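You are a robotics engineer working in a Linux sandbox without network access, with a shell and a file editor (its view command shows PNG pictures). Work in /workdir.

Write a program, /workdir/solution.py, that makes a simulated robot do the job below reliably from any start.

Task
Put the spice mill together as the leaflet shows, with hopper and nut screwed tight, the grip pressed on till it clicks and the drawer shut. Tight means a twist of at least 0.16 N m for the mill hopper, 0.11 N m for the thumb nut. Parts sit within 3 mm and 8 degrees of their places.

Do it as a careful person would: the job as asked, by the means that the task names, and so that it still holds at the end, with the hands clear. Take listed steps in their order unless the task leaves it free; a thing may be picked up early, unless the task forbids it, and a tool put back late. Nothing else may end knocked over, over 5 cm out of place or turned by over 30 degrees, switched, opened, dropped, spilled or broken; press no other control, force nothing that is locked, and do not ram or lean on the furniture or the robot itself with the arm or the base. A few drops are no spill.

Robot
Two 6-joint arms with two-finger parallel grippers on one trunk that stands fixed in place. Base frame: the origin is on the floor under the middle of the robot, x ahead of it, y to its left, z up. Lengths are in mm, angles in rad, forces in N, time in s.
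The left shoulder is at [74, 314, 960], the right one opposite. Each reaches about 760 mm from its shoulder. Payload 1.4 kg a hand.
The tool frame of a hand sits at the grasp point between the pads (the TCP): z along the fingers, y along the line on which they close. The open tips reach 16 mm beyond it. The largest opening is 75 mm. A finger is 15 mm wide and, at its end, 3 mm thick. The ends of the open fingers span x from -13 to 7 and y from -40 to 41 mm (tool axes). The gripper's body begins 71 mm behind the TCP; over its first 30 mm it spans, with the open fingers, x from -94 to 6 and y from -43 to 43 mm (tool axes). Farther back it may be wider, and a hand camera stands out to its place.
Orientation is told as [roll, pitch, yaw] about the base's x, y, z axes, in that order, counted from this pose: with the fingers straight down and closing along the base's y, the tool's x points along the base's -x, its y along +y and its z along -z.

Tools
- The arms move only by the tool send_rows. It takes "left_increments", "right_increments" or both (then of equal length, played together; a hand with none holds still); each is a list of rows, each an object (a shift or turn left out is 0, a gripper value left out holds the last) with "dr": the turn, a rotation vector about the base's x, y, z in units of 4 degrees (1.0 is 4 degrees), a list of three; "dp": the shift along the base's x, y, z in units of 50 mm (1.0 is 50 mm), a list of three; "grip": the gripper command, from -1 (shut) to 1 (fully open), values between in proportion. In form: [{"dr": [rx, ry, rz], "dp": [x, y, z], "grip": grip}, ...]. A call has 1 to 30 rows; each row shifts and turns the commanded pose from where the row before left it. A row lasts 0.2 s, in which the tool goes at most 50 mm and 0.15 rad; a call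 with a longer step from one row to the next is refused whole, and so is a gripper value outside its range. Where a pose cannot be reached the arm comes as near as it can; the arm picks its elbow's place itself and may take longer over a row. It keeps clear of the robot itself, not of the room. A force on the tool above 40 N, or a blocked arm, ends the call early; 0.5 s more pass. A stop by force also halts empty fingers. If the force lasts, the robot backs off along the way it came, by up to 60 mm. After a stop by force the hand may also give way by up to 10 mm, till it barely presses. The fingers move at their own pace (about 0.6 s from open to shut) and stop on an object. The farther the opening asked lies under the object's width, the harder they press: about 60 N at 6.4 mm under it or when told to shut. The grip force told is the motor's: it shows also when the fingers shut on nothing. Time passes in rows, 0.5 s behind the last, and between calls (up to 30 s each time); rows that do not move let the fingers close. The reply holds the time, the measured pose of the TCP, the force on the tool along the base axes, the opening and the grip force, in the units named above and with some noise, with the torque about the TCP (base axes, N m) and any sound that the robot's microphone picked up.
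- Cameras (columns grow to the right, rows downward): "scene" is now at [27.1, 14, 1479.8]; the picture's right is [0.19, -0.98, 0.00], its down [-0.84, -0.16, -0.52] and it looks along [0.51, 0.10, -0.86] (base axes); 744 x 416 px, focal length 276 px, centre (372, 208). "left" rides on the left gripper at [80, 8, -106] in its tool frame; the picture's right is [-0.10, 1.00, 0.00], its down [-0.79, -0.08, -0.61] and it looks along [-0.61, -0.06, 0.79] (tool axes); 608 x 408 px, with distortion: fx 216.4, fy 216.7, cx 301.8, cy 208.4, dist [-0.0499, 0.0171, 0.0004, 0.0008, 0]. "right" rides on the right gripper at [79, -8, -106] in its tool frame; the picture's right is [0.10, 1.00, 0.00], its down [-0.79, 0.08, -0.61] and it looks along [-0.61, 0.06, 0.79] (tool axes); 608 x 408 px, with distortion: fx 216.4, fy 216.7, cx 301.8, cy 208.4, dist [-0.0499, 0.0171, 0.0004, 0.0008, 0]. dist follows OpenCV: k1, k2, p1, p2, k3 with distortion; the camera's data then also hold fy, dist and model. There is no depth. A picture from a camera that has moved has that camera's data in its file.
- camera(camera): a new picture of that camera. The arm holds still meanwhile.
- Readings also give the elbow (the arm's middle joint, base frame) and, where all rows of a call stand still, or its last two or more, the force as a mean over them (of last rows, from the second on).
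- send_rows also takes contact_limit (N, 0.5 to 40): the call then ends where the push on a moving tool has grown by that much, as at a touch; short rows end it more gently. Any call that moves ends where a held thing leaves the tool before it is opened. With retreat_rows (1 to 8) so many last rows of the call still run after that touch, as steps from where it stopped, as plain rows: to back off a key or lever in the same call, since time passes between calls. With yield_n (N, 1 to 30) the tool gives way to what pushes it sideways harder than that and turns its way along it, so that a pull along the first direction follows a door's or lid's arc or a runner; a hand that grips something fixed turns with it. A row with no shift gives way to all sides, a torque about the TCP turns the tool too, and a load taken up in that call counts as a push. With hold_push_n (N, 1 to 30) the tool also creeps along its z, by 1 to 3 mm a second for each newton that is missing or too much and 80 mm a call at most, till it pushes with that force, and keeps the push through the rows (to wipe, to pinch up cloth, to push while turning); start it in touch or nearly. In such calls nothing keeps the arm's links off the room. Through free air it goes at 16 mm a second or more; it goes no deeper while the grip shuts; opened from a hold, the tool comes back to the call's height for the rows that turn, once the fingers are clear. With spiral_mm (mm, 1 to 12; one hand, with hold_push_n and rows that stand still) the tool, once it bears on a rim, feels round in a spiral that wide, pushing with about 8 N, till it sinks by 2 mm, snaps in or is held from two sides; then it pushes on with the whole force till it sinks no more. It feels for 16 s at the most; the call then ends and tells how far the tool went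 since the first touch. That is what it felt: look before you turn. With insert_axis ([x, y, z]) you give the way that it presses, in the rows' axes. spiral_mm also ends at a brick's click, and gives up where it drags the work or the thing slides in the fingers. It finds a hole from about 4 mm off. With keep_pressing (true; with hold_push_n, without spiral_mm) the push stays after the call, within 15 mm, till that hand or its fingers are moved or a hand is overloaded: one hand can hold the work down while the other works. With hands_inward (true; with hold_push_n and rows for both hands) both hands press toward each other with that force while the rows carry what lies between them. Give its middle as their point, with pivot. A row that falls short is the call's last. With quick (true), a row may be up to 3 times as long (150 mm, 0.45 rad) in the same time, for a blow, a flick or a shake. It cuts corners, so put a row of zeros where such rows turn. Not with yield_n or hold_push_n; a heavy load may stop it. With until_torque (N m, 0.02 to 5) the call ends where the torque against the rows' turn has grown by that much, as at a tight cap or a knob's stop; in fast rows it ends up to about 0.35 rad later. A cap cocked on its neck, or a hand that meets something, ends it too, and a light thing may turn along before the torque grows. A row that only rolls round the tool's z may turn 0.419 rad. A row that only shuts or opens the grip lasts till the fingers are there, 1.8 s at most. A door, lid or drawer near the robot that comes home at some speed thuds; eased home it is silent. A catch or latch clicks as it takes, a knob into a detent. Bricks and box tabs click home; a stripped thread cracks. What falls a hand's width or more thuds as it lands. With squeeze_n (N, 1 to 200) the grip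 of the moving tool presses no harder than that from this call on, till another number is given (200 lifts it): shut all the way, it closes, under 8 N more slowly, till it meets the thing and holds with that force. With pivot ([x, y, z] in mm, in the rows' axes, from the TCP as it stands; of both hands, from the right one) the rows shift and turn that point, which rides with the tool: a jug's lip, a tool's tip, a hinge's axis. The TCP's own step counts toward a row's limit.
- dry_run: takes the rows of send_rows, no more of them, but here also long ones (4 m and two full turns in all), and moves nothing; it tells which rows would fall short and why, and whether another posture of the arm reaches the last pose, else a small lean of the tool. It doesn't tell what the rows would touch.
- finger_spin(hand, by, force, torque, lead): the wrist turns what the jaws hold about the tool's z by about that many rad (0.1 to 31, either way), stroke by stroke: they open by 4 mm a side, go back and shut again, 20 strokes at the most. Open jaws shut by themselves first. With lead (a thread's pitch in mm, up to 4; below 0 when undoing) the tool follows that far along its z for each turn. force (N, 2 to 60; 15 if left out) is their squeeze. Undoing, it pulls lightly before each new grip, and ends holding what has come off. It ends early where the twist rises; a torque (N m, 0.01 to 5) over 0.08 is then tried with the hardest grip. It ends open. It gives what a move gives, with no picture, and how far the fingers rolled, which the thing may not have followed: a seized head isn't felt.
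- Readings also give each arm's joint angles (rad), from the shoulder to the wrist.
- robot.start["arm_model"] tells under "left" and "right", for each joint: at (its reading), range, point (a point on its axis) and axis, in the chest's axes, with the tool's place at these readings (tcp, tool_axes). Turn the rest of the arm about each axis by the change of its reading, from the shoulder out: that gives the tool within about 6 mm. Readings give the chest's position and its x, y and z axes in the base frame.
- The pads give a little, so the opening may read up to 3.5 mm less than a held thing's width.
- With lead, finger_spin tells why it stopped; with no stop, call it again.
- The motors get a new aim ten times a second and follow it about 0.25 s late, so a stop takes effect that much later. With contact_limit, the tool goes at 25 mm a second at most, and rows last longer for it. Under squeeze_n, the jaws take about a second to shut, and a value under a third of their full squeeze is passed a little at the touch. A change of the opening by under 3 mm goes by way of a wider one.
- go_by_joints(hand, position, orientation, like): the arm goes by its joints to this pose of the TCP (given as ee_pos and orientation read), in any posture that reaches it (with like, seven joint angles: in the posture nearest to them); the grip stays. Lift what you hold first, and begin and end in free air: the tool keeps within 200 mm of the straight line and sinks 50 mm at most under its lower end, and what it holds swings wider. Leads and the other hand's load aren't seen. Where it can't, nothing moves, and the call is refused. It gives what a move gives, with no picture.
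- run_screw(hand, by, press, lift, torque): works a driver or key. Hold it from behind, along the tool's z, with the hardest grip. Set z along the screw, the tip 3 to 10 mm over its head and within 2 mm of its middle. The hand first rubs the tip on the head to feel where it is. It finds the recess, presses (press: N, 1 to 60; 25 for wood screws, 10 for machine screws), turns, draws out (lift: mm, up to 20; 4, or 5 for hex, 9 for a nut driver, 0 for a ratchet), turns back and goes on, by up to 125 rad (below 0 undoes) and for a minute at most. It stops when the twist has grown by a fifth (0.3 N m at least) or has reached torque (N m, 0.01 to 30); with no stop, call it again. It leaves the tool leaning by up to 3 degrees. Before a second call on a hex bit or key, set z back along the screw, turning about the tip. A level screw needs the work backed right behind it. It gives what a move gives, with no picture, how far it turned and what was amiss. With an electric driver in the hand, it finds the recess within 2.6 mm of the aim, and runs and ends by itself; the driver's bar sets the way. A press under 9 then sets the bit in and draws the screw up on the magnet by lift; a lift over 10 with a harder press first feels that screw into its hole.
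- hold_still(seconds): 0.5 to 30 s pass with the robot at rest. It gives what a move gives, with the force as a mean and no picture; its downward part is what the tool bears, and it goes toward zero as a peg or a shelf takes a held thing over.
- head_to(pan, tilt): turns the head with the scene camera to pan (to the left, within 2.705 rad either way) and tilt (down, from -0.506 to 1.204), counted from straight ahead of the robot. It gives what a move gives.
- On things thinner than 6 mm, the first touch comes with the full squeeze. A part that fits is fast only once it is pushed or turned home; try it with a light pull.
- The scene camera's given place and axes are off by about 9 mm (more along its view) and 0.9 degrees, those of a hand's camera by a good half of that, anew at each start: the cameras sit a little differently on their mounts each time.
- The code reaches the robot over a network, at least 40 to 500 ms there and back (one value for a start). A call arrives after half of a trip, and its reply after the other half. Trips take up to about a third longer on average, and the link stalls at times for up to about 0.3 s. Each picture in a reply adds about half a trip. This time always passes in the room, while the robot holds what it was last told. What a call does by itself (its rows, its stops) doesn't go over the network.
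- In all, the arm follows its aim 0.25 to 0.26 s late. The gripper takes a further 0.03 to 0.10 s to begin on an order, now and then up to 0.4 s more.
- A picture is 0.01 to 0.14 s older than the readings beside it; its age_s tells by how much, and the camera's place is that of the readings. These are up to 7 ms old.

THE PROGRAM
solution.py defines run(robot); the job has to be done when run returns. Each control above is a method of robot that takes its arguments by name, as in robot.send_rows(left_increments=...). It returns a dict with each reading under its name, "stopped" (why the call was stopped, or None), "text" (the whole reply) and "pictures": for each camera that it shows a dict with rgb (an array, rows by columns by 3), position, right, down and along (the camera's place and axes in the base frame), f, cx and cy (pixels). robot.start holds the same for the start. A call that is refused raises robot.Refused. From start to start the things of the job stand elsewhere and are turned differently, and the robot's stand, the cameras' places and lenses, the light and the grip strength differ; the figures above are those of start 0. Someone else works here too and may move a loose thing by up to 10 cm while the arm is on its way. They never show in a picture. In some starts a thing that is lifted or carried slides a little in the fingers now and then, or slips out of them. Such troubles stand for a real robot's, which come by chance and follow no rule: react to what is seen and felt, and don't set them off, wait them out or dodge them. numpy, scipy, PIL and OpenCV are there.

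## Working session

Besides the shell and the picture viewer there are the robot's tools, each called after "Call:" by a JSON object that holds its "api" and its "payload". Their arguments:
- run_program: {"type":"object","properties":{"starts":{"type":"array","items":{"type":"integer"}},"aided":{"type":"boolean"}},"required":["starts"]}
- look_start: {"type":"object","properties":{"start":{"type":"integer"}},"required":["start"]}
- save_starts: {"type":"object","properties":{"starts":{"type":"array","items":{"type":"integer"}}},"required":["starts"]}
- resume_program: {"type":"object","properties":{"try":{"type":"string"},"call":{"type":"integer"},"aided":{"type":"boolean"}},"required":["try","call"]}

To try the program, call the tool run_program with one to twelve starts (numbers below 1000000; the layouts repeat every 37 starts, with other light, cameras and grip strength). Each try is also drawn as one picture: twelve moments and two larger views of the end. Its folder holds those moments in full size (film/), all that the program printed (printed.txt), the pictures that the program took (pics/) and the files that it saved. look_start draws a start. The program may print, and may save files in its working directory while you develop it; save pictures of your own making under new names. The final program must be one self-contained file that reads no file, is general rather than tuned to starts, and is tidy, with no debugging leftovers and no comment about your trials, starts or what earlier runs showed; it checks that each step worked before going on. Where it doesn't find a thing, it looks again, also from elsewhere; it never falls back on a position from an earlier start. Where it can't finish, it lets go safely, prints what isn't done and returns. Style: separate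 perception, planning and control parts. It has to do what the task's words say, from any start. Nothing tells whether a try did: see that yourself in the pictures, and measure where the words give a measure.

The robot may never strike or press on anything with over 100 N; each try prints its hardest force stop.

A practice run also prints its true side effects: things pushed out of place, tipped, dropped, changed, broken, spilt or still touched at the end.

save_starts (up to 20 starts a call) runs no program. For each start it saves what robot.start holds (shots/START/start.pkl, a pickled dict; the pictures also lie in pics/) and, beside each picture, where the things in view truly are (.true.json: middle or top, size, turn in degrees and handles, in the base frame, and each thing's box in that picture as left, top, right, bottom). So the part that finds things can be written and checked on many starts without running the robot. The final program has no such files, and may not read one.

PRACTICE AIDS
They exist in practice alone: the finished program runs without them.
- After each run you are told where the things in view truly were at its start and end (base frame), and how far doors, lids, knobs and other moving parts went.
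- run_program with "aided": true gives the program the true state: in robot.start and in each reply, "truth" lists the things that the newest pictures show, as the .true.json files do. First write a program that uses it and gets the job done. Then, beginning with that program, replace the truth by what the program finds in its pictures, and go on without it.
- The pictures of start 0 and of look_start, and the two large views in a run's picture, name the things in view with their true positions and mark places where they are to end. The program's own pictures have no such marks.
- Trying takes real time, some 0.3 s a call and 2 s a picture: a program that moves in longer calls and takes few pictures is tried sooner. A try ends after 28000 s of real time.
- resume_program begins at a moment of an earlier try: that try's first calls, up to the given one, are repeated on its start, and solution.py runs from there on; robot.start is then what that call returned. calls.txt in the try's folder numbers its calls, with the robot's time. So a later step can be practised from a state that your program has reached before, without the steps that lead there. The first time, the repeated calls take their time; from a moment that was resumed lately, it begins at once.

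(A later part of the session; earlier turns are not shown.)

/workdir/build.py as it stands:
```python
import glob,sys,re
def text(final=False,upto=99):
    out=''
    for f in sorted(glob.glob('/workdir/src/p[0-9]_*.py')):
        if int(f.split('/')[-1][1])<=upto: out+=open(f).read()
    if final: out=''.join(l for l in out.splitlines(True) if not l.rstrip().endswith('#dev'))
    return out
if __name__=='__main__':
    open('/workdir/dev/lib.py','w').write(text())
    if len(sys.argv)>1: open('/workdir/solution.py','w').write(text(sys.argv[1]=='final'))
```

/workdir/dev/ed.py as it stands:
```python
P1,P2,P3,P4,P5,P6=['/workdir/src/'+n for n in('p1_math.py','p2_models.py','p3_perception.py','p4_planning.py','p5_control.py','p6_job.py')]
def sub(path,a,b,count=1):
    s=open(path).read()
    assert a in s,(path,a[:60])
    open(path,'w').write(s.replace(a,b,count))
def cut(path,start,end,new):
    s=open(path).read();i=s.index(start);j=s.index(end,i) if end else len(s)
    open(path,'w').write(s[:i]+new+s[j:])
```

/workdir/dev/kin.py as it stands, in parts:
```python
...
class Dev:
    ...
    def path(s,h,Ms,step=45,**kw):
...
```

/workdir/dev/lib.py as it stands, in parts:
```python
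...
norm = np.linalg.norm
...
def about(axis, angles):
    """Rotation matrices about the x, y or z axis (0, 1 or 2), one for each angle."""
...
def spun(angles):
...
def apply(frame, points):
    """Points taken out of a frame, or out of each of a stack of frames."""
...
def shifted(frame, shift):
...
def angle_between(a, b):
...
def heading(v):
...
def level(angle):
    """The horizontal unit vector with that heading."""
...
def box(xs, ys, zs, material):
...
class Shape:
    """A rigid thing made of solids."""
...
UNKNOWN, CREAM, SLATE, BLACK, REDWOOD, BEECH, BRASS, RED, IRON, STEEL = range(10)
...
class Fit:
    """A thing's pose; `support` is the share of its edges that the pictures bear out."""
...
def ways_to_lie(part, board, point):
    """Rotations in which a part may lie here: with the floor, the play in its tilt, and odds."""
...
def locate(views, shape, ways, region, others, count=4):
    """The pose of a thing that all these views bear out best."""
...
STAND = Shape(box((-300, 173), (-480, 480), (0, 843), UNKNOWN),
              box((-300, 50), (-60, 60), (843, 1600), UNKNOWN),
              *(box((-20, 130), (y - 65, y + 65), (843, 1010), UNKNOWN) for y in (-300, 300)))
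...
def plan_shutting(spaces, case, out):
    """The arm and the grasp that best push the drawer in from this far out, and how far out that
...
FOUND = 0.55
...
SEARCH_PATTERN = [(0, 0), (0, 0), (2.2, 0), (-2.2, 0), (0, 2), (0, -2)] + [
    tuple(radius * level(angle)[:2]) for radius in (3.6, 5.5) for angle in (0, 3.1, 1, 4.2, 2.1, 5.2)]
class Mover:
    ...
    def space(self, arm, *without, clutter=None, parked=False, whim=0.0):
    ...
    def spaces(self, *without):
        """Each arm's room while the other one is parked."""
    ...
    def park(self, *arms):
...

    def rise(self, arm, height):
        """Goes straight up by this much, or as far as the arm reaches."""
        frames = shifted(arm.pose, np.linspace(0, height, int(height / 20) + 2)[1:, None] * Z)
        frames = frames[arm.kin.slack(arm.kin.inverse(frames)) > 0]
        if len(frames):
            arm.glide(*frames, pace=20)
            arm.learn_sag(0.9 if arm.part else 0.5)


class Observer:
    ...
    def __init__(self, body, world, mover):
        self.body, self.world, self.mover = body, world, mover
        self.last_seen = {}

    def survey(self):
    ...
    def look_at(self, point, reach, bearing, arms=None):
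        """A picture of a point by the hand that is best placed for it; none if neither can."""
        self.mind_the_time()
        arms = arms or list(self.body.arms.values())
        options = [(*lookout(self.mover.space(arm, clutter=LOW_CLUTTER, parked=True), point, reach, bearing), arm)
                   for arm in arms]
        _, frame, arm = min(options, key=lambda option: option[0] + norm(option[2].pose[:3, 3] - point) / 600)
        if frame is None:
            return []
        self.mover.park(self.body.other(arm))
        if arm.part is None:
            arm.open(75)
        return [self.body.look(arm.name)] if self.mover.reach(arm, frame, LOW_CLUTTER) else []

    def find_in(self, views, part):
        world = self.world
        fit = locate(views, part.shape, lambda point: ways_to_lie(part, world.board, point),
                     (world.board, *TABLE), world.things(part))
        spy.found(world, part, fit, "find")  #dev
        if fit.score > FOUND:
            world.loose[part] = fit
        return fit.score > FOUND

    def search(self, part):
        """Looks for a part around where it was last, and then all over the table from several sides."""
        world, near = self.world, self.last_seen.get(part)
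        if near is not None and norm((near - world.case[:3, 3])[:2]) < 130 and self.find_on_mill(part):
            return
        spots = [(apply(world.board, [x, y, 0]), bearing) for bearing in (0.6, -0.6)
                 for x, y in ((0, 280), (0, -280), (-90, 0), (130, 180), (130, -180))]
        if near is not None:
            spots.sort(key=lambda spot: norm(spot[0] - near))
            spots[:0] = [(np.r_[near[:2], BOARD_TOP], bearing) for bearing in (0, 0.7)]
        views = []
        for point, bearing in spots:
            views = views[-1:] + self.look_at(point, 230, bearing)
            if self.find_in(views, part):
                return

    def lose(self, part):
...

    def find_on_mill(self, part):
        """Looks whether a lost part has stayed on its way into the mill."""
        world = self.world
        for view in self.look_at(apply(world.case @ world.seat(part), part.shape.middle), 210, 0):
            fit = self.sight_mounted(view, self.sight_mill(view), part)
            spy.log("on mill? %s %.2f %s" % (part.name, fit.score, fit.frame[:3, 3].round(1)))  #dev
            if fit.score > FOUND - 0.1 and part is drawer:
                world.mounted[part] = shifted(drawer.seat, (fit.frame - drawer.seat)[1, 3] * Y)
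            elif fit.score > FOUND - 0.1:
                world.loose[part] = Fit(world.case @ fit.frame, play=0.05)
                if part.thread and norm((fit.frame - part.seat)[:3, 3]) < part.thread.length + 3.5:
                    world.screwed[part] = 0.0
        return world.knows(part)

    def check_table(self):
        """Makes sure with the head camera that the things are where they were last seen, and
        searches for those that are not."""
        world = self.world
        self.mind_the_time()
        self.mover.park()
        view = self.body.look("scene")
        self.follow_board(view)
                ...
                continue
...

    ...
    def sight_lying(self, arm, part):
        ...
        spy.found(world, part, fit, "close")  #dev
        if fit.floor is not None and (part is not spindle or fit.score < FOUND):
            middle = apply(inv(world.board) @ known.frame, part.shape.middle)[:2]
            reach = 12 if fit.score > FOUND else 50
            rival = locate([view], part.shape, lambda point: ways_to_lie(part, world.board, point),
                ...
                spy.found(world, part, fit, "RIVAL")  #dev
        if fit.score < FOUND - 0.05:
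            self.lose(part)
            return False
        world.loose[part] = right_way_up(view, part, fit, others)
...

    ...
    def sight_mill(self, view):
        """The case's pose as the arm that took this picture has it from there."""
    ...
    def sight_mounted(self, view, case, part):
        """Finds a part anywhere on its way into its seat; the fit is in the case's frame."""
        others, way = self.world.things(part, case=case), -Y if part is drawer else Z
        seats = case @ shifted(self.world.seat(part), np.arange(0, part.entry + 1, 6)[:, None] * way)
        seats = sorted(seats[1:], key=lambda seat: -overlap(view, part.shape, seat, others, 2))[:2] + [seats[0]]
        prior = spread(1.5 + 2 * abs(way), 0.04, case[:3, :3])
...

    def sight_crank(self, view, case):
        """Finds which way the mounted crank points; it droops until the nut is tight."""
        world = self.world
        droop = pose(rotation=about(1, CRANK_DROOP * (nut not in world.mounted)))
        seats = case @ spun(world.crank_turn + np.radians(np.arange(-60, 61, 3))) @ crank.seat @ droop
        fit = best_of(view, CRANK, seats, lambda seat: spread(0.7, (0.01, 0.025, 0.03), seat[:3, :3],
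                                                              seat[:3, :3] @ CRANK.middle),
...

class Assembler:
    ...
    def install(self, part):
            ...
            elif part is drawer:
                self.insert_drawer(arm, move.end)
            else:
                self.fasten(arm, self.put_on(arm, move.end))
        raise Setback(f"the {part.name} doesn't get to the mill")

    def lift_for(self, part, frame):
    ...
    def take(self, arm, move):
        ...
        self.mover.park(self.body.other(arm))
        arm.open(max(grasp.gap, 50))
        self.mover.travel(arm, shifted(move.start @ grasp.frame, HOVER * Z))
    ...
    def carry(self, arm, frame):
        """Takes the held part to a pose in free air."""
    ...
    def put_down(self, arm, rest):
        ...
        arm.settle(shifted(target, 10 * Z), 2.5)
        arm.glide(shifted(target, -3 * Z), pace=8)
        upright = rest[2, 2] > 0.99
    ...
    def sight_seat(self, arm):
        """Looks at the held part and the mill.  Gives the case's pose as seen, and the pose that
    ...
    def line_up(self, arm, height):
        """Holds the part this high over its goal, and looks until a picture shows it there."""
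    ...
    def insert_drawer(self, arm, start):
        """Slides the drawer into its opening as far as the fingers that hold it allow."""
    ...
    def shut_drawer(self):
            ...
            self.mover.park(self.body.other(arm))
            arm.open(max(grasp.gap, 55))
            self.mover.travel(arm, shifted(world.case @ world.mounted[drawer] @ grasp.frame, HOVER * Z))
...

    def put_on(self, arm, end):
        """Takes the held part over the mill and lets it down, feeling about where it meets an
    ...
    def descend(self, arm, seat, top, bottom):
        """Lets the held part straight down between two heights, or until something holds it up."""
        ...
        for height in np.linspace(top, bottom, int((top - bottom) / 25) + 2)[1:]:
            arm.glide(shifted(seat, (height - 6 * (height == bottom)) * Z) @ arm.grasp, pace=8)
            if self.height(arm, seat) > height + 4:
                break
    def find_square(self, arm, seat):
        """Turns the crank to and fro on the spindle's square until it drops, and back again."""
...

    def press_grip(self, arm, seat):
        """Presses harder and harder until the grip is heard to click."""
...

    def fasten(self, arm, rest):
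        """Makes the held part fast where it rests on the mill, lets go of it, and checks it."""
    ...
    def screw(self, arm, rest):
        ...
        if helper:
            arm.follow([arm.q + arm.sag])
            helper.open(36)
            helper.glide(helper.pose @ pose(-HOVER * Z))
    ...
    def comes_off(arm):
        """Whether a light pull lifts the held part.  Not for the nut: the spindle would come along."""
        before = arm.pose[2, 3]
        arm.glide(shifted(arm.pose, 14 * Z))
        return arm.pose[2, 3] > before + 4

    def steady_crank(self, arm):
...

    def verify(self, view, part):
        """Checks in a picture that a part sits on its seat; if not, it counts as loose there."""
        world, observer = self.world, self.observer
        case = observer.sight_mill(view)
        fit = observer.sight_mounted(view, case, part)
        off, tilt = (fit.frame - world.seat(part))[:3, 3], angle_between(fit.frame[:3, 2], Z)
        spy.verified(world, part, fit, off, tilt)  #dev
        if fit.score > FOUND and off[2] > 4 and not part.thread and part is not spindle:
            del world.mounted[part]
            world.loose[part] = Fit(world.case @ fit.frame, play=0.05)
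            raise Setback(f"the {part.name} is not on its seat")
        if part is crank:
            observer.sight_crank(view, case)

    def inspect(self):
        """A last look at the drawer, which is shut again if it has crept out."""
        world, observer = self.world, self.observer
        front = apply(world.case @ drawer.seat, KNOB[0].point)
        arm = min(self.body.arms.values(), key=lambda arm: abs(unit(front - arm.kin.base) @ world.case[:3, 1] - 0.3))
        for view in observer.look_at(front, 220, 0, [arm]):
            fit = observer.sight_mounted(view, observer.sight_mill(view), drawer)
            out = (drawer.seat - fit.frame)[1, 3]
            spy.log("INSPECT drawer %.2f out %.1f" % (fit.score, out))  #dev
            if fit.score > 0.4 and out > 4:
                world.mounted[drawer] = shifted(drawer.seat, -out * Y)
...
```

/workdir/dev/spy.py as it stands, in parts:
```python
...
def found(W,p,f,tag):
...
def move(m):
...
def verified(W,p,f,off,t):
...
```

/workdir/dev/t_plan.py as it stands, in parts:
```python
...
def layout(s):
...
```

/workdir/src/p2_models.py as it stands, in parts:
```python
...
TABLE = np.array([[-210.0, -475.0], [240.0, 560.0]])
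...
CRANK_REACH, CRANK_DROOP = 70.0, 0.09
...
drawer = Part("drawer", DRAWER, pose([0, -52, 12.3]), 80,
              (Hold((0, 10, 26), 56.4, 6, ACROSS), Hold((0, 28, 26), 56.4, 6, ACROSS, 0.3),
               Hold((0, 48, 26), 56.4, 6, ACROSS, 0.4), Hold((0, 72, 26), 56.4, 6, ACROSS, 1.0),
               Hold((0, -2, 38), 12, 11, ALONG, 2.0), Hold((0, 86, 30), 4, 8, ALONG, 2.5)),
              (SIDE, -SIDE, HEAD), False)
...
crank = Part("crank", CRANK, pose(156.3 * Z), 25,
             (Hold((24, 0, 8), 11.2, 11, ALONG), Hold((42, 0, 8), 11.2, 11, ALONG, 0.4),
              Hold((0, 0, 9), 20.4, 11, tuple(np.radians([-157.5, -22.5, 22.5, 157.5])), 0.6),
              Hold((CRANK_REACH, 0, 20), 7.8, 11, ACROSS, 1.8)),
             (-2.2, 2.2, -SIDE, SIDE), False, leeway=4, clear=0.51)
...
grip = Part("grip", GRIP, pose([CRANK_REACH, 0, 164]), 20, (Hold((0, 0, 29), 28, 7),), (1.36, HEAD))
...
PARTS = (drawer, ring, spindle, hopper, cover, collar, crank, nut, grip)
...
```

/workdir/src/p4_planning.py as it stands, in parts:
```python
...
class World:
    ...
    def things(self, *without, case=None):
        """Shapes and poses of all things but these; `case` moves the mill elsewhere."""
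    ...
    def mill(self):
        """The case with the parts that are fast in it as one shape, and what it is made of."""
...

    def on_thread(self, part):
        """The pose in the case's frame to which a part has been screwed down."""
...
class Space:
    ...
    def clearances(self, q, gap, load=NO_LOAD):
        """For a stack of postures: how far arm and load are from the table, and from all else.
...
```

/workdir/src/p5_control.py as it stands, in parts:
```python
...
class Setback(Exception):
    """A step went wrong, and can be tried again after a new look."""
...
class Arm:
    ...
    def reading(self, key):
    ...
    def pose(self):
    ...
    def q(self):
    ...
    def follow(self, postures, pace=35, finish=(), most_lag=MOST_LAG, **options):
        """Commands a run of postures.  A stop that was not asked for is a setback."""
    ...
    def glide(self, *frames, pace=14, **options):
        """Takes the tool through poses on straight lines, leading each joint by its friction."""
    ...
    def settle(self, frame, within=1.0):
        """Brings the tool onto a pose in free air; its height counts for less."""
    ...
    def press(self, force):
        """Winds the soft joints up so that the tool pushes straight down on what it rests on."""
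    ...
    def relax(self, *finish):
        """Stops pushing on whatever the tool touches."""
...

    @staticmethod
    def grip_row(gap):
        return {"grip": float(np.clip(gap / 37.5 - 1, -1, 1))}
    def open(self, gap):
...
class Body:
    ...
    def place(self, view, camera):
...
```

```bash
cd /workdir; cat > /tmp/e2.py <<'E'
import sys; sys.path.insert(0,'/workdir/dev')
from ed import *
sub(P6,'''    def rise(self, arm, height):''','''    def open(self, arm, gap):
        """Sets the opening of empty fingers, and first takes them away from what they might touch."""
        gaps = np.linspace(arm.gap, gap, 4) if abs(gap - arm.gap) > 1.5 else ()
        if any(min(self.space(arm).clearances(arm.q[None], between)) < 6 for between in gaps):
            self.park(arm)
        arm.open(gap)

    def rise(self, arm, height):''')
sub(P6,'''        self.last_seen = {}
''','''        self.last_seen, self.missed_at = {}, {part: [] for part in PARTS}
''')
sub(P6,'''        if arm.part is None:
            arm.open(75)
        return [self''','''        if arm.part is None:
            self.mover.open(arm, 75)
        return [self''')
cut(P6,'''    def find_in(self, views, part):''','''    def search(self, part):''','''    def find_in(self, views, part):
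        """Looks for a part in pictures; places where a close look did not show it count for less."""
        world = self.world

        def ways(point):
            trust = 0.85 ** sum(norm((point - place)[:2]) < 45 for place in self.missed_at[part])
            return [(*way, odds * trust) for *way, odds in ways_to_lie(part, world.board, point)]

        fit = locate(views, part.shape, ways, (world.board, *TABLE), world.things(part))
        spy.found(world, part, fit, "find")  #dev
        if fit.score > part.clear:
            world.loose[part] = replace(fit, odds=max(fit.odds, 0.9))
        return fit.score > part.clear

''')
cut(P6,'''    def find_on_mill(self, part):''','''    def check_table(self):''','''    def look_on_mill(self, part):
        """A fresh look for a part on its way into the mill; the fit is in the case's frame."""
        world = self.world
        for view in self.look_at(apply(world.case @ world.seat(part), part.shape.middle), 210, 0):
            return self.sight_mounted(view, self.sight_mill(view), part)
        return Fit(world.seat(part))

    def find_on_mill(self, part):
        """Looks whether a lost part has stayed on its way into the mill, or dropped into place."""
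        world, fit = self.world, self.look_on_mill(part)
        off = (fit.frame - world.seat(part))[:3, 3]
        spy.log("on mill? %s %.2f %s" % (part.name, fit.score, off.round(1)))  #dev
        if fit.score < part.clear - 0.13:
            return False
        if part is drawer:
            world.mounted[part] = shifted(drawer.seat, off[1] * Y)
        elif norm(off) < 2.5 and not part.thread and part is not grip:
            world.mounted[part] = world.seat(part)
        else:
            world.loose[part] = Fit(world.case @ fit.frame, play=0.05)
            if part.thread and norm(off) < part.thread.length + 3.5:
                world.screwed[part] = 0.0
        return True

''')
sub(P6,'''(part is not spindle or fit.score < FOUND):''','''(part is not spindle or fit.score < part.clear):''')
sub(P6,'''reach = 12 if fit.score > FOUND else 50''','''reach = 12 if fit.score > part.clear else 50''')
sub(P6,'''        if fit.score < FOUND - 0.05:
            self.lose(part)
''','''        if fit.score < part.clear - 0.05:
            self.missed_at[part].append(apply(known.frame, part.shape.middle))
            self.lose(part)
''')
sub(P6,'''                self.insert_drawer(arm, move.end)
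            else:
''','''                self.insert_drawer(arm, move.end)
            elif part is grip:
                self.fasten(arm, self.press_on(arm, move.end))
            else:
''')
sub(P6,'''        arm.open(max(grasp.gap, 50))''','''        self.mover.open(arm, max(grasp.gap, 50))''')
sub(P6,'''            arm.open(max(grasp.gap, 55))''','''            self.mover.open(arm, max(grasp.gap, 55))''')
sub(P6,'''        arm.glide(shifted(target, -3 * Z), pace=8)''','''        arm.glide(shifted(target, -3 * Z), pace=5)''')
cut(P6,'''    def put_on(self, arm, end):''','''    @staticmethod
    def height(arm, seat):''','''    def hover(self, arm, end):
        """Takes the held part to just above where it goes onto the mill."""
        self.carry(arm, shifted(end, (arm.part.entry + 30) * Z))
        arm.settle(shifted(end, (arm.part.entry + 14) * Z) @ arm.grasp, 4)

    @staticmethod
    def probes(arm):
        """Small shifts to try in turn where a part meets an edge."""
        ahead = level(heading(-arm.pose[:3, 0]))
        return np.array(SEARCH_PATTERN) @ [ahead, np.cross(Z, ahead)]

    def put_on(self, arm, end):
        """Takes the held part over the mill and lets it down, feeling about where it meets an
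        edge.  Gives the pose in which it has come to rest."""
        part = arm.part
        self.hover(arm, end)
        _, seat = self.line_up(arm, part.entry + 14)
        landing, top = part.thread.length if part.thread else 0, part.entry + 4
        for count, shift in enumerate(self.probes(arm)):
            self.descend(arm, shifted(seat, shift), top, landing)
            spy.log("  lower %s: %.1f F %s" % (SEARCH_PATTERN[count], self.height(arm, seat), arm.reading("ft_force")))  #dev
            if part is crank and 3 < self.height(arm, seat) < 18:
                self.find_square(arm, shifted(seat, shift))
            if self.height(arm, seat) > landing + 2.8 and count % 4 < 2:
                _, seat = self.sight_seat(arm)
                spy.log("  seen at %s" % (arm.held_pose - seat)[:3, 3].round(1))  #dev
            if self.height(arm, seat) < landing + part.leeway:
                return shifted(seat, self.height(arm, seat) * Z)
            top = min(self.height(arm, seat) + 4, part.entry + 4)
            arm.glide(shifted(arm.pose, 6 * Z))
        raise Setback(f"the {part.name} doesn't go down to its seat")

    def press_on(self, arm, end):
        """Feels for the crank's pin with the grip, lightly as the crank turns away at a push, and
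        presses harder and harder until it clicks.  Gives the pose in which the grip is fast."""
        self.hover(arm, end)
        self.body.clicked = False
        for shift in self.probes(arm):
            _, seat = self.line_up(arm, grip.entry + 12)
            seated = shifted(seat, shift) @ arm.grasp
            arm.settle(shifted(seated, (grip.entry + 4) * Z))
            arm.glide(shifted(seated, 9 * Z), pace=5)
            spy.log("  touch %s: %.1f F %s" % (shift.round(1), self.height(arm, seat), arm.reading("ft_force")))  #dev
            if self.height(arm, seat) < 14.5:
                arm.glide(shifted(seated, -5 * Z), pace=5)
                spy.log("  down: %.1f F %s" % (self.height(arm, seat), arm.reading("ft_force")))  #dev
            for force in (6, 10, 14):
                if -3.5 < self.height(arm, seat) < 14.5 and not self.body.clicked:
                    arm.press(force)
                    spy.log("  press %d: %.1f F %s" % (force, self.height(arm, seat), arm.reading("ft_force")))  #dev
            arm.relax()
            if self.body.clicked or (abs(self.height(arm, seat)) < 4 and not self.comes_off(arm)):
                return shifted(seat, min(self.height(arm, seat), 2) * Z)
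            arm.glide(shifted(arm.pose, (grip.entry + 12 - self.height(arm, seat)) * Z), pace=8)
        raise Setback("the grip doesn't click onto its pin")

''')
sub(P6,'''@ arm.grasp, pace=8)
            if self.height(arm, seat) > height + 4:''','''@ arm.grasp, pace=6)
            if self.height(arm, seat) > height + 4:''')
cut(P6,'''    def press_grip(self, arm, seat):''','''    def fasten(self, arm, rest):''','')
sub(P6,'''            arm.follow([arm.q + arm.sag])
            helper.open(36)''','''            arm.relax()
            helper.open(36)''')
sub(P6,'''        arm.glide(shifted(arm.pose, 14 * Z))
        return arm.pose[2, 3] > before + 4''','''        arm.glide(shifted(arm.pose, 14 * Z))
        arm.relax()
        return arm.pose[2, 3] > before + 6''')
cut(P6,'''    def verify(self, view, part):''','''    def inspect(self):''','''    def verify(self, view, part):
        """Checks in a picture that a part sits on its seat; if not, it counts as loose or lost."""
        world, observer = self.world, self.observer
        case = observer.sight_mill(view)
        fit = observer.sight_mounted(view, case, part)
        spy.verified(world, part, fit, (fit.frame - world.seat(part))[:3, 3], angle_between(fit.frame[:3, 2], Z))  #dev
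        if part is crank:
            observer.sight_crank(view, case)
        if part.thread or self.is_seated(part, fit):
            return
        fit = observer.look_on_mill(part)
        spy.verified(world, part, fit, (fit.frame - world.seat(part))[:3, 3], angle_between(fit.frame[:3, 2], Z))  #dev
        if not self.is_seated(part, fit):
            del world.mounted[part]
            if fit.score > part.clear - 0.13:
                world.loose[part] = Fit(world.case @ fit.frame, play=0.05)
            raise Setback(f"the {part.name} is not on its seat")

    def is_seated(self, part, fit):
        """A faint sighting shows that a part is there, but only a clear one how high it sits."""
        too_high = (fit.frame - self.world.seat(part))[2, 3] > 3.7
        return fit.score > part.clear - 0.22 and not (too_high and fit.score > FOUND)

''')
E
python3 /tmp/e2.py; python3 build.py dev; python3 dev/names.py | grep -v "unused local"; grep -h VERIFY runs/02[6-9]*/log.txt | awk '{print}' | grep -E 'spindle|crank|ring' | cut -c18-130 | sort | head -70
```

```text
stored, never read set()
unknown attribute sum 791
lines 2639 longest 117
ERIFY ring burr 0.46 off [ 0.4  0.7 -0. ] tilt 0.5 |true foot 76.0 (seat 76.3) tilt 0
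ERIFY ring burr 0.51 off [0.3 0.2 0. ] tilt 0.3 |true foot 76.0 (seat 76.3) tilt 0
ERIFY ring burr 0.53 off [0.7 0.6 0.1] tilt 0.8 |true foot 76.0 (seat 76.3) tilt 0
ERIFY ring burr 0.56 off [ 0.7  1.3 -0.2] tilt 0.4 |true foot 76.0 (seat 76.3) tilt 0
VERIFY crank 0.30 off [0.8 0.1 0.4] tilt 2.5 |true foot 148.0 (seat 156.3) tilt 6
VERIFY crank 0.35 off [ 1.   3.1 16.5] tilt 3.7 |true foot 149.0 (seat 156.3) tilt 5
VERIFY crank 0.36 off [-0.7  0.2 -1.6] tilt 4.5 |true foot 149.0 (seat 156.3) tilt 5
VERIFY crank 0.38 off [ 0.2 -1.7 11.4] tilt 4.7 |true foot 149.0 (seat 156.3) tilt 5
VERIFY crank 0.39 off [ 1.1 -3.   9.8] tilt 3.5 |true foot 149.0 (seat 156.3) tilt 5
VERIFY crank 0.40 off [-1.   0.1  0.2] tilt 1.5 |true foot 149.0 (seat 156.3) tilt 5
VERIFY crank 0.41 off [ 0.9 -2.4 10.8] tilt 3.7 |true foot 149.0 (seat 156.3) tilt 5
VERIFY crank 0.43 off [1.3 0.5 0.8] tilt 1.0 |true foot 148.0 (seat 156.3) tilt 6
VERIFY crank 0.45 off [0.9 0.8 0.8] tilt 5.7 |true foot 149.0 (seat 156.3) tilt 6
VERIFY crank 0.48 off [ 0.8 -0.1  0.7] tilt 1.3 |true foot 149.0 (seat 156.3) tilt 6
VERIFY crank 0.48 off [-0.2  0.5  1.9] tilt 0.8 |true foot 149.0 (seat 156.3) tilt 5
VERIFY crank 0.49 off [-1.1  0.8  1. ] tilt 5.7 |true foot 149.0 (seat 156.3) tilt 6
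VERIFY crank 0.51 off [-1.   0.5  0.5] tilt 5.4 |true foot 149.0 (seat 156.3) tilt 5
VERIFY crank 0.52 off [-1.   0.4  0.9] tilt 5.4 |true foot 149.0 (seat 156.3) tilt 6
VERIFY crank 0.53 off [-0.  -0.6  0.8] tilt 6.2 |true foot 148.0 (seat 156.3) tilt 6
VERIFY crank 0.54 off [-0.5 -0.   0.9] tilt 5.3 |true foot 149.0 (seat 156.3) tilt 6
VERIFY crank 0.58 off [-0.3  0.3  0.6] tilt 4.8 |true foot 149.0 (seat 156.3) tilt 5
VERIFY crank 0.67 off [ 0.8 -0.3  0.2] tilt 5.2 |true foot 149.0 (seat 156.3) tilt 6
VERIFY crank 0.70 off [-1.9 -1.5  1.1] tilt 5.9 |true foot 148.0 (seat 156.3) tilt 6
VERIFY ring burr 0.42 off [ 0.5  0.9 -0.1] tilt 1.8 |true foot 76.0 (seat 76.3) tilt 0
VERIFY ring burr 0.45 off [0.4 0.8 0.1] tilt 0.5 |true foot 76.0 (seat 76.3) tilt 0
VERIFY ring burr 0.46 off [-0.5  0.6 -0. ] tilt 1.7 |true foot 76.0 (seat 76.3) tilt 0
VERIFY ring burr 0.48 off [0.1 0.7 0. ] tilt 0.6 |true foot 76.0 (seat 76.3) tilt 0
VERIFY ring burr 0.50 off [-0.3 -0.2  0.2] tilt 1.0 |true foot 76.0 (seat 76.3) tilt 0
VERIFY ring burr 0.51 off [ 0.5  0.8 -0. ] tilt 0.6 |true foot 76.0 (seat 76.3) tilt 0
VERIFY ring burr 0.51 off [ 1.1  0.9 -0.2] tilt 0.6 |true foot 76.0 (seat 76.3) tilt 0
VERIFY ring burr 0.51 off [-0.3  0.2  0.2] tilt 0.9 |true foot 76.0 (seat 76.3) tilt 0
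VERIFY ring burr 0.51 off [0.8 0.6 0.3] tilt 0.5 |true foot 76.0 (seat 76.3) tilt 0
VERIFY ring burr 0.52 off [ 0.9  0.5 -0.1] tilt 1.5 |true foot 76.0 (seat 76.3) tilt 0
VERIFY ring burr 0.52 off [-0.  -0.7  0.2] tilt 1.1 |true foot 76.0 (seat 76.3) tilt 0
VERIFY ring burr 0.54 off [ 0.5  1.1 -0. ] tilt 0.6 |true foot 76.0 (seat 76.3) tilt 0
VERIFY ring burr 0.55 off [-0.1  0.2  0.1] tilt 1.0 |true foot 76.0 (seat 76.3) tilt 0
VERIFY ring burr 0.56 off [-0.6  0.4  0.2] tilt 1.0 |true foot 76.0 (seat 76.3) tilt 0
VERIFY ring burr 0.56 off [0.1 0.5 0.4] tilt 0.4 |true foot 76.0 (seat 76.3) tilt 0
VERIFY ring burr 0.59 off [0.5 0.1 0.1] tilt 0.6 |true foot 76.0 (seat 76.3) tilt 0
VERIFY ring burr 0.65 off [ 0.9  0.1 -0. ] tilt 1.0 |true foot 76.0 (seat 76.3) tilt 0
VERIFY ring burr 0.71 off [ 0.8 -0.1 -0. ] tilt 0.3 |true foot 76.0 (seat 76.3) tilt 0
VERIFY spindle 0.31 off [ 0.2  2.  -0.6] tilt 0.8 |true foot 68.0 (seat 68.3) tilt 0
VERIFY spindle 0.35 off [0.6 1.4 0.3] tilt 0.4 |true foot 68.0 (seat 68.3) tilt 0
VERIFY spindle 0.36 off [0.2 0.8 0.5] tilt 0.8 |true foot 68.0 (seat 68.3) tilt 0
VERIFY spindle 0.38 off [-0.2  0.6  0.3] tilt 0.2 |true foot 68.0 (seat 68.3) tilt 0
VERIFY spindle 0.38 off [0.9 0.5 0.3] tilt 0.3 |true foot 68.0 (seat 68.3) tilt 0
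VERIFY spindle 0.38 off [1.3 0.8 0.2] tilt 0.8 |true foot 68.0 (seat 68.3) tilt 0
VERIFY spindle 0.39 off [ 0.5 -0.3  0.4] tilt 0.4 |true foot 68.0 (seat 68.3) tilt 0
VERIFY spindle 0.39 off [ 8.9 14.1 10.3] tilt 4.9 |true foot 68.0 (seat 68.3) tilt 0
VERIFY spindle 0.39 off [-0.   0.4  0.3] tilt 0.5 |true foot 68.0 (seat 68.3) tilt 0
VERIFY spindle 0.40 off [1.  0.4 0.4] tilt 0.5 |true foot 68.0 (seat 68.3) tilt 0
VERIFY spindle 0.44 off [0.6 1.  0.3] tilt 0.2 |true foot 68.0 (seat 68.3) tilt 0
VERIFY spindle 0.44 off [1.  1.4 0.6] tilt 0.8 |true foot 68.0 (seat 68.3) tilt 0
VERIFY spindle 0.48 off [0.9 0.8 0.3] tilt 0.6 |true foot 68.0 (seat 68.3) tilt 0
VERIFY spindle 0.49 off [ 0.5  1.3 -0.1] tilt 0.8 |true foot 68.0 (seat 68.3) tilt 0
VERIFY spindle 0.51 off [ 0.5 -0.2  0.4] tilt 0.1 |true foot 68.0 (seat 68.3) tilt 0
VERIFY spindle 0.51 off [ 0.8 -0.8  0.2] tilt 0.3 |true foot 68.0 (seat 68.3) tilt 0
VERIFY spindle 0.54 off [-0.2  0.4  0.6] tilt 0.5 |true foot 68.0 (seat 68.3) tilt 0
VERIFY spindle 0.54 off [0.1 0.1 0.4] tilt 0.3 |true foot 68.0 (seat 68.3) tilt 0
VERIFY spindle 0.54 off [0.9 1.3 0.2] tilt 0.9 |true foot 68.0 (seat 68.3) tilt 0
VERIFY spindle 0.54 off [1.  0.7 0.3] tilt 0.4 |true foot 68.0 (seat 68.3) tilt 0
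VERIFY spindle 0.55 off [-0.1 -0.8  0. ] tilt 0.3 |true foot 68.0 (seat 68.3) tilt 0
VERIFY spindle 0.55 off [0.3 1.2 0.1] tilt 0.1 |true foot 68.0 (seat 68.3) tilt 0
```

```bash
cd /workdir; cat > /tmp/e3.py <<'E'
import sys; sys.path.insert(0,'/workdir/dev')
from ed import *
sub(P4,'''    def on_thread(self, part):''','''    def droop(self, part):
        """How a part leans on its seat: the crank hangs down until the nut is tight."""
        return pose(rotation=about(1, CRANK_DROOP * (part is crank and nut not in self.mounted)))

    def on_thread(self, part):''')
sub(P6,'''        seats = case @ shifted(self.world.seat(part), np.arange(0, part.entry + 1, 6)[:, None] * way)
''','''        seats = case @ shifted(self.world.seat(part) @ self.world.droop(part),
                               np.arange(0, part.entry + 1, 6)[:, None] * way)
''')
sub(P6,'''        """Finds which way the mounted crank points; it droops until the nut is tight."""''','''        """Finds which way the mounted crank points; tells whether it is seen on its seat."""''')
sub(P6,'''        droop = pose(rotation=about(1, CRANK_DROOP * (nut not in world.mounted)))
        seats = case @ spun(world.crank_turn + np.radians(np.arange(-60, 61, 3))) @ crank.seat @ droop
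''','''        seats = case @ spun(np.radians(np.arange(-60, 61, 3))) @ world.seat(crank) @ world.droop(crank)
''')
sub(P6,'''        if part is crank:
            observer.sight_crank(view, case)
        if part.thread or self.is_seated(part, fit):
            return
''','''        if part.thread or (observer.sight_crank(view, case) if part is crank else self.is_seated(part, fit)):
            return
''')
E
python3 /tmp/e3.py; python3 build.py dev; grep -h 'crank seen' runs/029*/log.txt | grep -o '(0\...)' | sort | uniq -c | head -5; cat dev/par.sh; time bash dev/par.sh t_plan.py 2>&1 | tail -60 | cut -c1-200
```

```text
      1 (0.53)
      1 (0.55)
      1 (0.56)
      2 (0.59)
      1 (0.61)
cd /workdir; python3 build.py; cd dev; export OMP_NUM_THREADS=1 OPENBLAS_NUM_THREADS=1
f=$1; shift
python3 $f 0 "$@" > o1.txt 2>&1 &
python3 $f 1 "$@" > o2.txt 2>&1
wait; cat o1.txt o2.txt
 0 dra:R*(p30>30 c4.7)11L(p15>15 c1.5)12 out52 l(g34 s90 p30)>0  12s
 2 aside:covR*(p30>30 c3.2) aside:thuL*(p30>30 c3.1) dra:R(p40>30 c0.6)12 out38 r(g34 s90 p45)>0  11s
 4 dra:L*(p30>30 c4.8)21R(p15>15 c1.7)12 out52 l(g34 s90 p30)>0  10s
 6 dra:R(p30>30 c0.2)12 out38 l(g34 s90 p45)>0  9s
 8 aside:rinR*(p30>30 c3.2) dra:R(p30>30 c4.0)13 out64 r(g34 s90 p45)>0  11s
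10 dra:R(p15>15 c1.5)12 out52 r(g34 s90 p30)>0  12s
12 dra:L*(p30>30 c4.7)21R(p15>15 c1.6)12 out52 l(g34 s90 p30)>0  16s
14 dra:L(p15>15 c1.6)22 out52 r(g34 s90 p45)>0  8s
16 aside:craR*(p30>30 c3.1) dra:L(p15>15 c1.7)12 out52 l(g34 s90 p45)>0  10s
18 dra:R(p15>15 c1.5)12 out52 l(g34 s90 p30)>0  10s
20 aside:griL*(p30>30 c3.1) dra:R(p8>15 c3.4)12 out52 r(g34 s90 p45)>0  9s
22 dra:L(p-0>0 c6.5)22 out64 l(g72 s90 p15)>48 r(g34 s-107 p-15)>0  11s
24 aside:thuR*(p30>30 c3.1) dra:L(p15>15 c1.6)22 out52 l(g34 s90 p45)>0  8s
26 aside:griR*(p30>30 c3.1) dra:L(p-0>0 c4.8)12 out64 r(g34 s-107 p-15)>0  7s
28 dra:R(p45>45 c2.8)13 out52 l(g34 s90 p30)>0  9s
30 aside:covR*(p30>30 c3.5) dra:R(p30>30 c0.2)12 out38 l(g34 s90 p45)>0  10s
32 aside:colL*(p30>30 c3.2) aside:thuL*(p30>30 c3.1) dra:R(p30>30 c1.3)12 out38 l(g34 s90 p45)>0  8s
34 aside:covR*(p30>30 c3.6) dra:L(p-0>0 c4.9)22 out64 l(g72 s90 p15)>48 r(g34 s-107 p-15)>0  9s
36 aside:covR*(p30>30 c3.1) dra:L(p30>30 c0.1)22 out38 r(g34 s90 p45)>0  13s
 1 aside:thuL*(p30>30 c3.2) dra:L(p15>15 c2.2)12 out52 l(g34 s90 p30)>0  10s
 3 dra:L(p-0>0 c5.9)22 out64 shut!!! push rin:L(p30>30 c0.9)22 spi:L(p30>30 c0.1)22 hop:L(p30>30 c1.7)12 cov:L(p30>30 c0.3)12 col:R(p30>30 c0.1)22 cra:<0>L(p30>30 c1.7)22 thu:[left 12]L(p45>45 c2.0)22
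 5 dra:R(p30>30 c1.6)12 out38 l(g34 s90 p45)>0  9s
 7 aside:craR*(p30>30 c3.1) dra:R*(p36>30 c5.4)12L(p15>15 c1.5)22 out52 l(g34 s90 p30)>0  15s
 9 aside:griR*(p30>30 c3.1) dra:R(p15>15 c0.7)11 out38 r(g34 s-90 p0)>0  5s
11 dra:nR*(p24>15 c13.0)11nR(p30>30 c8.2)11 out52 r(g0 s30 p30)>0  13s
13 dra:R(p15>15 c4.7)12 out64 r(g34 s-107 p-30)>0  6s
15 dra:R(p30>30 c1.6)12 out38 l(g34 s90 p45)>0  9s
17 aside:colL*(p30>30 c3.5) aside:griL*(p30>30 c3.4) dra:L(p-0>0 c4.8)22 out64 r(g72 s-90 p-30)>24 l(g34 s90 p30)>0  13s
19 aside:griR*(p45>45 c4.2) dra:R*(p-0>0 c9.0)12L(p-0>0 c4.8)22 out64 r(g72 s-90 p0)>32 r(g34 s-90 p0)>0  9s
21 aside:thuR*(p30>30 c3.1) dra:R(p30>30 c1.7)12 out38 l(g34 s90 p45)>0  6s
23 dra:R(p45>45 c2.7)12 out52 l(g34 s90 p30)>0  10s
25 aside:colL*(p30>30 c3.1) dra:R*(p45>45 c5.7)12L(p30>30 c0.2)12 out38 r(g34 s90 p45)>0 push rin:L(p45>45 c0.9)12 spi:L(p45>45 c0.5)22 hop:L(p39>60 c3.3)12 cov:R(p45>45 c0.7)22 col:L(p45>45 c0.5)12 c
27 aside:griR*(p30>30 c3.2) dra:R(p6>15 c3.2)12 out52 l(g34 s90 p30)>0  13s
29 dra:L(p-0>0 c4.9)12 out64 r(g72 s-90 p-30)>32 r(g34 s-107 p-15)>0  7s
31 dra:R*(p30>30 c8.2)11L(p30>30 c0.1)22 out38 l(g34 s90 p45)>0  8s
33 aside:colL*(p30>30 c3.1) aside:griL*(p30>30 c3.1) dra:R*(p-7>-15 c9.4)11R(p-0>0 c4.8)12 out64 r(g72 s90 p15)>48 l(g34 s-73 p-15)>0  11s
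35 aside:covR*(p30>30 c3.1) dra:L(p-0>0 c4.9)22 out64 l(g72 s90 p15)>48 r(g34 s-107 p-15)>0  8s
real	3m11.015s
user	5m56.420s
sys	0m6.502s
```

```bash
cd /workdir/dev; cat t_probe.py; cat t_plan.py; grep -E '^ ?(3|25) ' o1.txt o2.txt
```

```text
from lib import *
import pickle,re,collections
np.set_printoptions(precision=1,suppress=True,linewidth=200)
res,bR,bL=pickle.load(open('../runs/031_start3/probe.pkl','rb'))
KR,KL=Kinematics(bR,np.eye(4)),Kinematics(bL,np.eye(4))
cnt=collections.Counter();out=[]
for r in res:
    m=re.search(r'\(row (\d+): ([^;]*); short by ([\d.]+) mm',r['text'])
    if not m: cnt[r['tag'],r['text'][:30]]+=1;B=r['b'];ok=True
    else:
        cnt[r['tag'],m[2],m[1]=='14']+=1
        if m[1]!='14': continue
        B=shifted(r['b'],unit((r['a']-r['b'])[:3,3])*float(m[3]));ok=False
    q=KR.inverse(B)[None];c,rad=KR.balls(q,r['gap'])
    grown=rad+0.035*np.clip(norm(c[0]-B[:3,3],axis=1)-40,0,200)
    if r['tag']=='stand':
        d=(STAND.distance(c[0],200)-grown)[:-5]
    else:
        oc,orr=KL.balls(KL.inverse(r['other']),r['ogap']);D=cdist(c[0],oc)-orr-8;d=D.min(1)-grown
    i=d.argmin();out.append((r['tag'],ok,d[i],i,B,r['gap'],m[2] if m else '',c[0,i]))
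print(cnt)
for tag in('stand','arm'):
    d=np.array([o[2] for o in out if o[0]==tag and not o[1]]);print(tag,len(d),np.percentile(d,[0,5,25,50,75,95,100]))
    for o in sorted([o for o in out if o[0]==tag and not o[1]],key=lambda o:-o[2])[::max(1,len(d)//30)]:
        T=o[4];print('  %.1f ball %d tcp %s at %s yaw %.0f pitch %.0f gap %.0f %s'%(o[2],o[3],T[:3,3],o[7],np.degrees(heading(-T[:3,0])),np.degrees(np.arctan2(-T[2,0],-T[2,2])),o[5],o[6]))
print('---')
S=[o for o in out if o[0]=='stand' and not o[1] and 'body' in o[6] and abs(o[4][1,3])<420]
OK=[o for o in out if o[0]=='stand' and o[1]]
def D(o,xf,zt,grow=True):
    B=o[4];c,rad=KR.balls(KR.inverse(B)[None],o[5]);c=c[0]
    g=rad+0.035*np.clip(norm(c-B[:3,3],axis=1)-40,0,200)
    st=Shape(box((-300, xf), (-480, 480), (0, zt), UNKNOWN),*STAND.solids[1:])
    return (st.distance(c,200)-g)[:-5]
for xf,zt in((173,843),(173,858),(178,858),(183,858),(185,860),(188,862)):
    d=np.array([D(o,xf,zt).min() for o in S]);dn=np.array([D(o,xf,zt)[:50].min() for o in S]);k=np.array([D(o,xf,zt).min() for o in OK])
    print(xf,zt,'all',np.percentile(d,[5,25,50,75,90,95,100]),'nocam',np.percentile(dn,[5,25,50,75,90,95,100]),'reachable ones',np.percentile(k,[5,25,50,75]))
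for o in sorted(S,key=lambda o:-D(o,173,843).min())[:45]:
    d=D(o,173,843);i=d.argmin();c,rad=KR.balls(KR.inverse(o[4])[None],o[5]);print('%.1f ball %d r %.0f'%(d[i],i,rad[i]),c[0,i],o[4][:3,3],o[5])
from data import *
import json,sys
from m_fing import mount
def layout(s):
    T={}
    for c in ['scene','left','right']:
        for t in json.load(open(f'/workdir/shots/{s}/pics/000_{c}.true.json'))['things']: T[t['name']]=t
    W=World();sp=T['burr spindle']['centre'];W.board=pose([sp[0]-90,sp[1]-160,752]);c=T['spice mill case']
    W.case=pose(np.r_[c['centre'][:2],752],about(2,np.radians(c['yaw'])))@pose([0,5,0])
    for n,p in NAMES.items():
        t=T[n];R=about(2,np.radians(t['yaw']));c=np.array(t['centre']);a=np.radians(t['tilt'])
        if t['tilt']>70: R=R@about(0,a)
        elif a: R=rot(a*np.cross(Z,board_edge(W.board,c)[1]))@R
        F=pose(c-R@p.shape.middle,R)
        if not a: F[2,3]=t['foot_top_z'][0]
        W.loose[p]=Fit(F)
    return W
K={h:Kinematics(np.array([60.,300*s,960]),mount(h)) for h,s in(('left',1),('right',-1))}
PARK={h:K[h].inverse(tool([220,500*s,1010])) for h,s in(('left',1),('right',-1))}
OTHER={'left':'right','right':'left'}
def spaces(W,*wo): return {h:Space(K[h],W.board,W.things(*wo),K[OTHER[h]].balls(PARK[OTHER[h]],75)) for h in K}
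def desc(m):
    T=m.start@m.grasp.frame
    return '%s%s(p%.0f>%.0f c%.1f)'%(m.arm[0].upper(),'' if m.mounts else '*',np.degrees(np.arctan2(-T[2,0],-T[2,2])),np.degrees(m.grasp.pitch),m.cost)
def routes(W,p,m):
    S=spaces(W)[m.arm];k=K[m.arm];a=k.inverse(shifted(m.start,HOVER*Z)@m.grasp.frame)
    r=S.route(PARK[m.arm],a,m.grasp.gap);S=spaces(W,p)[m.arm]
    b=k.inverse(shifted(m.end,(p.entry+30 if m.mounts and p is not drawer else HOVER)*Z)@m.grasp.frame)
    r2=S.route(a,b,m.grasp.hold.width,apply(inv(m.grasp.frame),p.shape.skin(15)))
    return ''.join('X' if x is None else str(len(x)) for x in(r,r2))
if __name__=='__main__':
  L=range(37) if len(sys.argv)<3 else map(int,sys.argv[2:])
  for s in list(L)[int(sys.argv[1])::2]:
    W=layout(s);o='%2d'%s;t=time.time()
    for p in PARTS[1:]:
        if W.in_lane(p.shape,W.loose[p].frame):
            m=plan_move(spaces(W,p),W,p,HOVER) or plan_move(spaces(W,p),W,p,HOVER,spare=4.5);o+=' aside:'+p.name[:3]+(desc(m) if m else '!!!')
            if m: W.loose[p]=Fit(m.end)
    for p in PARTS:
        o+=' '+p.name[:3]+':';S=spaces(W,p);G=S
        if p is crank: W.crank_turn=plan_crank_turn(S,W);o+='<%.0f>'%np.degrees(W.crank_turn)
        if p is nut:
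            room,h,F,sp=plan_steadying(S,W.case@W.mounted[crank]);o+='[%s %.0f]'%(h,room);G={h:sp} if h else S
        for k in range(4):
            m=plan_move(S,W,p,HOVER,G)
            if not m: m=plan_move(S,W,p,HOVER,G,spare=4.5);o+='n'
            if not m: o+='!!!';break
            o+=desc(m)+routes(W,p,m)
            if m.mounts: break
            F=m.end
            if abs(angle_between(F[:3,2],Z)-SIDE-0.2)<0.01: F=canonical(p,F);F=F@pose(rotation=about(0,-0.2*np.sign(F[2,1])))
            W.loose[p]=Fit(F)
        del W.loose[p];W.mounted[p]=W.seat(p)
        if p is drawer:
            S=spaces(W,p);way=drawer_way(W.case,1)@m.grasp.frame;fr=np.isfinite(S[m.arm].costs(way,75));out=88-(24,36,50)[int(fr[7])+int(fr[7:].all())];o+=' out%d'%out
            for k in range(3):
                h,g,out=plan_shutting(S,W.case,out)
                if h is None: o+=' shut!!!';break
                o+=' %s(g%.0f s%.0f p%.0f)>%.0f'%(h[0],g.gap,np.degrees(heading(-g.frame[:3,0])),np.degrees(g.pitch),out)
                if not out: break
            o+=' push'
            if os.environ.get('DR'): break
    print(o if '!' in o or 'X' in o or '<0>' not in o or len(sys.argv)>2 else o[:o.index('push')],'%.0fs'%(time.time()-t),flush=True)
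o2.txt: 3 dra:L(p-0>0 c5.9)22 out64 shut!!! push rin:L(p30>30 c0.9)22 spi:L(p30>30 c0.1)22 hop:L(p30>30 c1.7)12 cov:L(p30>30 c0.3)12 col:R(p30>30 c0.1)22 cra:<0>L(p30>30 c1.7)22 thu:[left 12]L(p45>45 c2.0)22 gri:L(p30>30 c0.3)22 9s
o2.txt:25 aside:colL*(p30>30 c3.1) dra:R*(p45>45 c5.7)12L(p30>30 c0.2)12 out38 r(g34 s90 p45)>0 push rin:L(p45>45 c0.9)12 spi:L(p45>45 c0.5)22 hop:L(p39>60 c3.3)12 cov:R(p45>45 c0.7)22 col:L(p45>45 c0.5)12 cra:<-150>R*(p23>-15 c11.8)12L(p45>45 c3.8)22 thu:[right 6]R(p45>45 c4.0)12 gri:R(p45>45 c1.5)12 14s
```

```bash
cd /workdir/dev; python3 t_probe.py | sed -n '/^---/,$p' | head -40; cat > /tmp/t3.py <<'E'
import sys; sys.path.insert(0,'/workdir/dev')
from t_plan import *
import lib
W=layout(3);print(W.case[:3,3],np.degrees(heading(W.case[:3,0])))
del W.loose[drawer];W.mounted[drawer]=drawer.seat
for xf,zt in((173,843),(173,852),(173,858),(176,861)):
    lib.STAND=Shape(box((-300, xf), (-480, 480), (0, zt), UNKNOWN),*STAND.solids[1:])
    for out in (64,58,54,48,40,32):
        h,g,o=plan_shutting(spaces(W,drawer),W.case,out)
        print(xf,zt,out,h and '%s g%.0f s%.0f p%.0f>%.0f'%(h,g.gap,np.degrees(heading(-g.frame[:3,0])),np.degrees(g.pitch),o))
E
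python3 /tmp/t3.py; grep -h -E 'knob|pushed|drawer out|MOVE drawer' ../runs/029_start114/log.txt | cut -c3-150
```

```text
---
173 843 all [-24.8  -9.   -4.6   1.   13.6  17.9  20.3] nocam [-9.2 -4.3  4.5 19.4 42.2 54.9 71.5] reachable ones [-43.1 -20.8  -9.4  -2.5]
173 858 all [-28.7 -19.4  -8.8  -3.7   1.    3.3   5.3] nocam [-10.4  -6.   -1.8   7.2  39.5  49.1  71.5] reachable ones [-45.5 -23.  -11.5  -3.5]
178 858 all [-32.1 -20.1 -12.8  -6.9   0.5   3.    5.3] nocam [-15.4 -10.1  -5.2   5.3  36.   44.5  66.5] reachable ones [-45.6 -26.  -15.2  -7.3]
183 858 all [-35.  -21.2 -16.8 -10.3  -0.3   2.9   5.3] nocam [-19.8 -15.   -7.8   4.6  31.   40.5  61.5] reachable ones [-45.6 -27.3 -18.3 -10.8]
185 860 all [-36.  -23.2 -18.8 -12.3  -2.3   0.9   3.3] nocam [-21.8 -17.   -9.8   2.6  29.   38.5  59.5] reachable ones [-45.6 -29.1 -19.  -12.7]
188 862 all [-38.  -25.4 -21.3 -14.7  -4.3  -1.1   1.3] nocam [-24.6 -19.9 -12.5   0.6  26.   36.5  56.5] reachable ones [-45.6 -30.3 -20.9 -14.6]
20.3 ball 1 r 2 [ 135.9 -111.7  865.3] [172.1 -96.4 879. ] 74.9
20.0 ball 1 r 2 [157.   11.1 865. ] [193.4  25.7 879. ] 74.9
19.6 ball 1 r 2 [ 159.7 -119.1  864.6] [ 174.5 -114.6  880. ] 29.6
19.6 ball 1 r 2 [118.4  82.4 864.6] [156.   92.9 879. ] 74.9
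19.6 ball 1 r 2 [158.5 -50.4 864.6] [172.6 -42.  879. ] 29.6
19.1 ball 1 r 2 [151.9  -2.4 864.2] [189.6  12.1 874. ] 74.9
19.1 ball 0 r 2 [ 151.  -110.2  864.1] [188.5 -92.8 868. ] 74.9
19.0 ball 0 r 2 [ 162.  -108.1  864. ] [196.4 -87.7 875. ] 74.9
18.7 ball 1 r 2 [119.4  70.4 863.7] [155.5  86.2 877. ] 74.9
18.0 ball 0 r 2 [ 147.3 -151.4  863. ] [ 184.8 -138.3  875. ] 74.9
17.9 ball 0 r 2 [155.9 -10.2 862.9] [170.  -16.8 878. ] 29.6
17.6 ball 1 r 2 [156.3 102.5 862.6] [170.5  96.1 878. ] 29.6
17.2 ball 21 r 2 [ 147.3 -128.   862.2] [ 179.5 -105.8  876. ] 74.9
17.0 ball 1 r 2 [151.8 -86.6 862. ] [184.5 -64.5 875. ] 74.9
16.7 ball 1 r 2 [162.1 -20.9 861.8] [190.4 -43.7 882. ] 74.9
16.1 ball 0 r 2 [ 167.9 -107.8  861.1] [ 164.5 -123.1  876. ] 29.6
15.5 ball 14 r 6 [ 191.  -112.5  866. ] [ 264.1 -144.1  844. ] 74.9
14.9 ball 21 r 2 [165.7 -87.5 859.9] [192.  -57.8 872. ] 74.9
14.8 ball 21 r 2 [175.1 -11.6 859.8] [160.1 -14.8 875. ] 29.6
14.6 ball 21 r 2 [167.  -54.1 859.7] [185.5 -19.1 872. ] 74.9
13.9 ball 22 r 2 [187.4 135.2 858.9] [172.6 135.5 875. ] 29.6
13.2 ball 22 r 2 [ 186.7 -168.7  858.2] [ 153.8 -148.1  873. ] 74.9
13.1 ball 21 r 2 [ 167.3 -161.2  858.1] [ 175.3 -146.6  872. ] 29.6
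12.1 ball 0 r 2 [169.7 -25.7 857.1] [203.6  -8.9 874. ] 74.9
11.6 ball 1 r 2 [171.   51.8 856.6] [185.6  59.3 871. ] 29.6
11.0 ball 15 r 9 [193.4  86.6 863.6] [236.1  82.3 825. ] 29.6
10.0 ball 14 r 6 [186.4  79.7 860.1] [246.7  69.2 820.4] 29.6
9.1 ball 18 r 12 [193.6 105.9 866.1] [270.9  98.8 807.6] 74.9
9.1 ball 11 r 5 [187.6   9.8 849.5] [232.2  -4.6 821. ] 29.6
8.0 ball 14 r 6 [181.1 -51.3 858.1] [229.1 -65.3 805. ] 29.6
7.1 ball 14 r 6 [187.2  25.1 855.4] [237.    0.5 808. ] 29.6
6.8 ball 11 r 5 [184.4 -70.2 855.3] [230.7 -89.4 833. ] 29.6
6.8 ball 37 r 11 [ 186.6 -250.2  861.2] [ 220.7 -251.8  822.4] 29.6
[404. 102. 752.] -90.0
173 843 64 right g72 s-90 p-15>32
173 843 58 right g72 s-90 p-15>29
173 843 54 right g0 s-150 p0>0
173 843 48 right g0 s-150 p0>0
173 843 40 right g0 s-150 p0>0
173 843 32 right g0 s150 p30>0
173 852 64 right g72 s-90 p-15>32
173 852 58 right g72 s-90 p-15>29
173 852 54 right g0 s-150 p0>0
173 852 48 right g0 s-150 p0>0
173 852 40 right g0 s-150 p0>0
173 852 32 right g0 s150 p30>0
173 858 64 right g72 s-90 p-15>32
173 858 58 right g72 s-90 p-15>29
173 858 54 right g0 s-150 p0>0
173 858 48 right g0 s-150 p0>0
173 858 40 right g0 s-150 p0>0
173 858 32 right g0 s150 p30>0
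176 861 64 None
176 861 58 right g72 s-90 p-15>29
176 861 54 right g0 s-180 p30>0
176 861 48 right g0 s-150 p0>0
176 861 40 right g0 s-150 p0>0
176 861 32 right g0 s150 p30>0
  95s c45 #16 MOVE drawer left mount hold (0, 10, 26) pitch 15>15 gap 74 cost 2.5 to [268. 108. 763.]
 151s c58 #18 drawer out 50.6 way 8 F [-1.0, 0.4, -0.8]
 158s c64 #19 knob left gap 0 p30 left 0: seen 0.66 [   0.4 -102.9   12.1], thought out 50.6
 165s c68 #19 pushed: out -1.2 F [-2.9, 0.2, 0.2]
```

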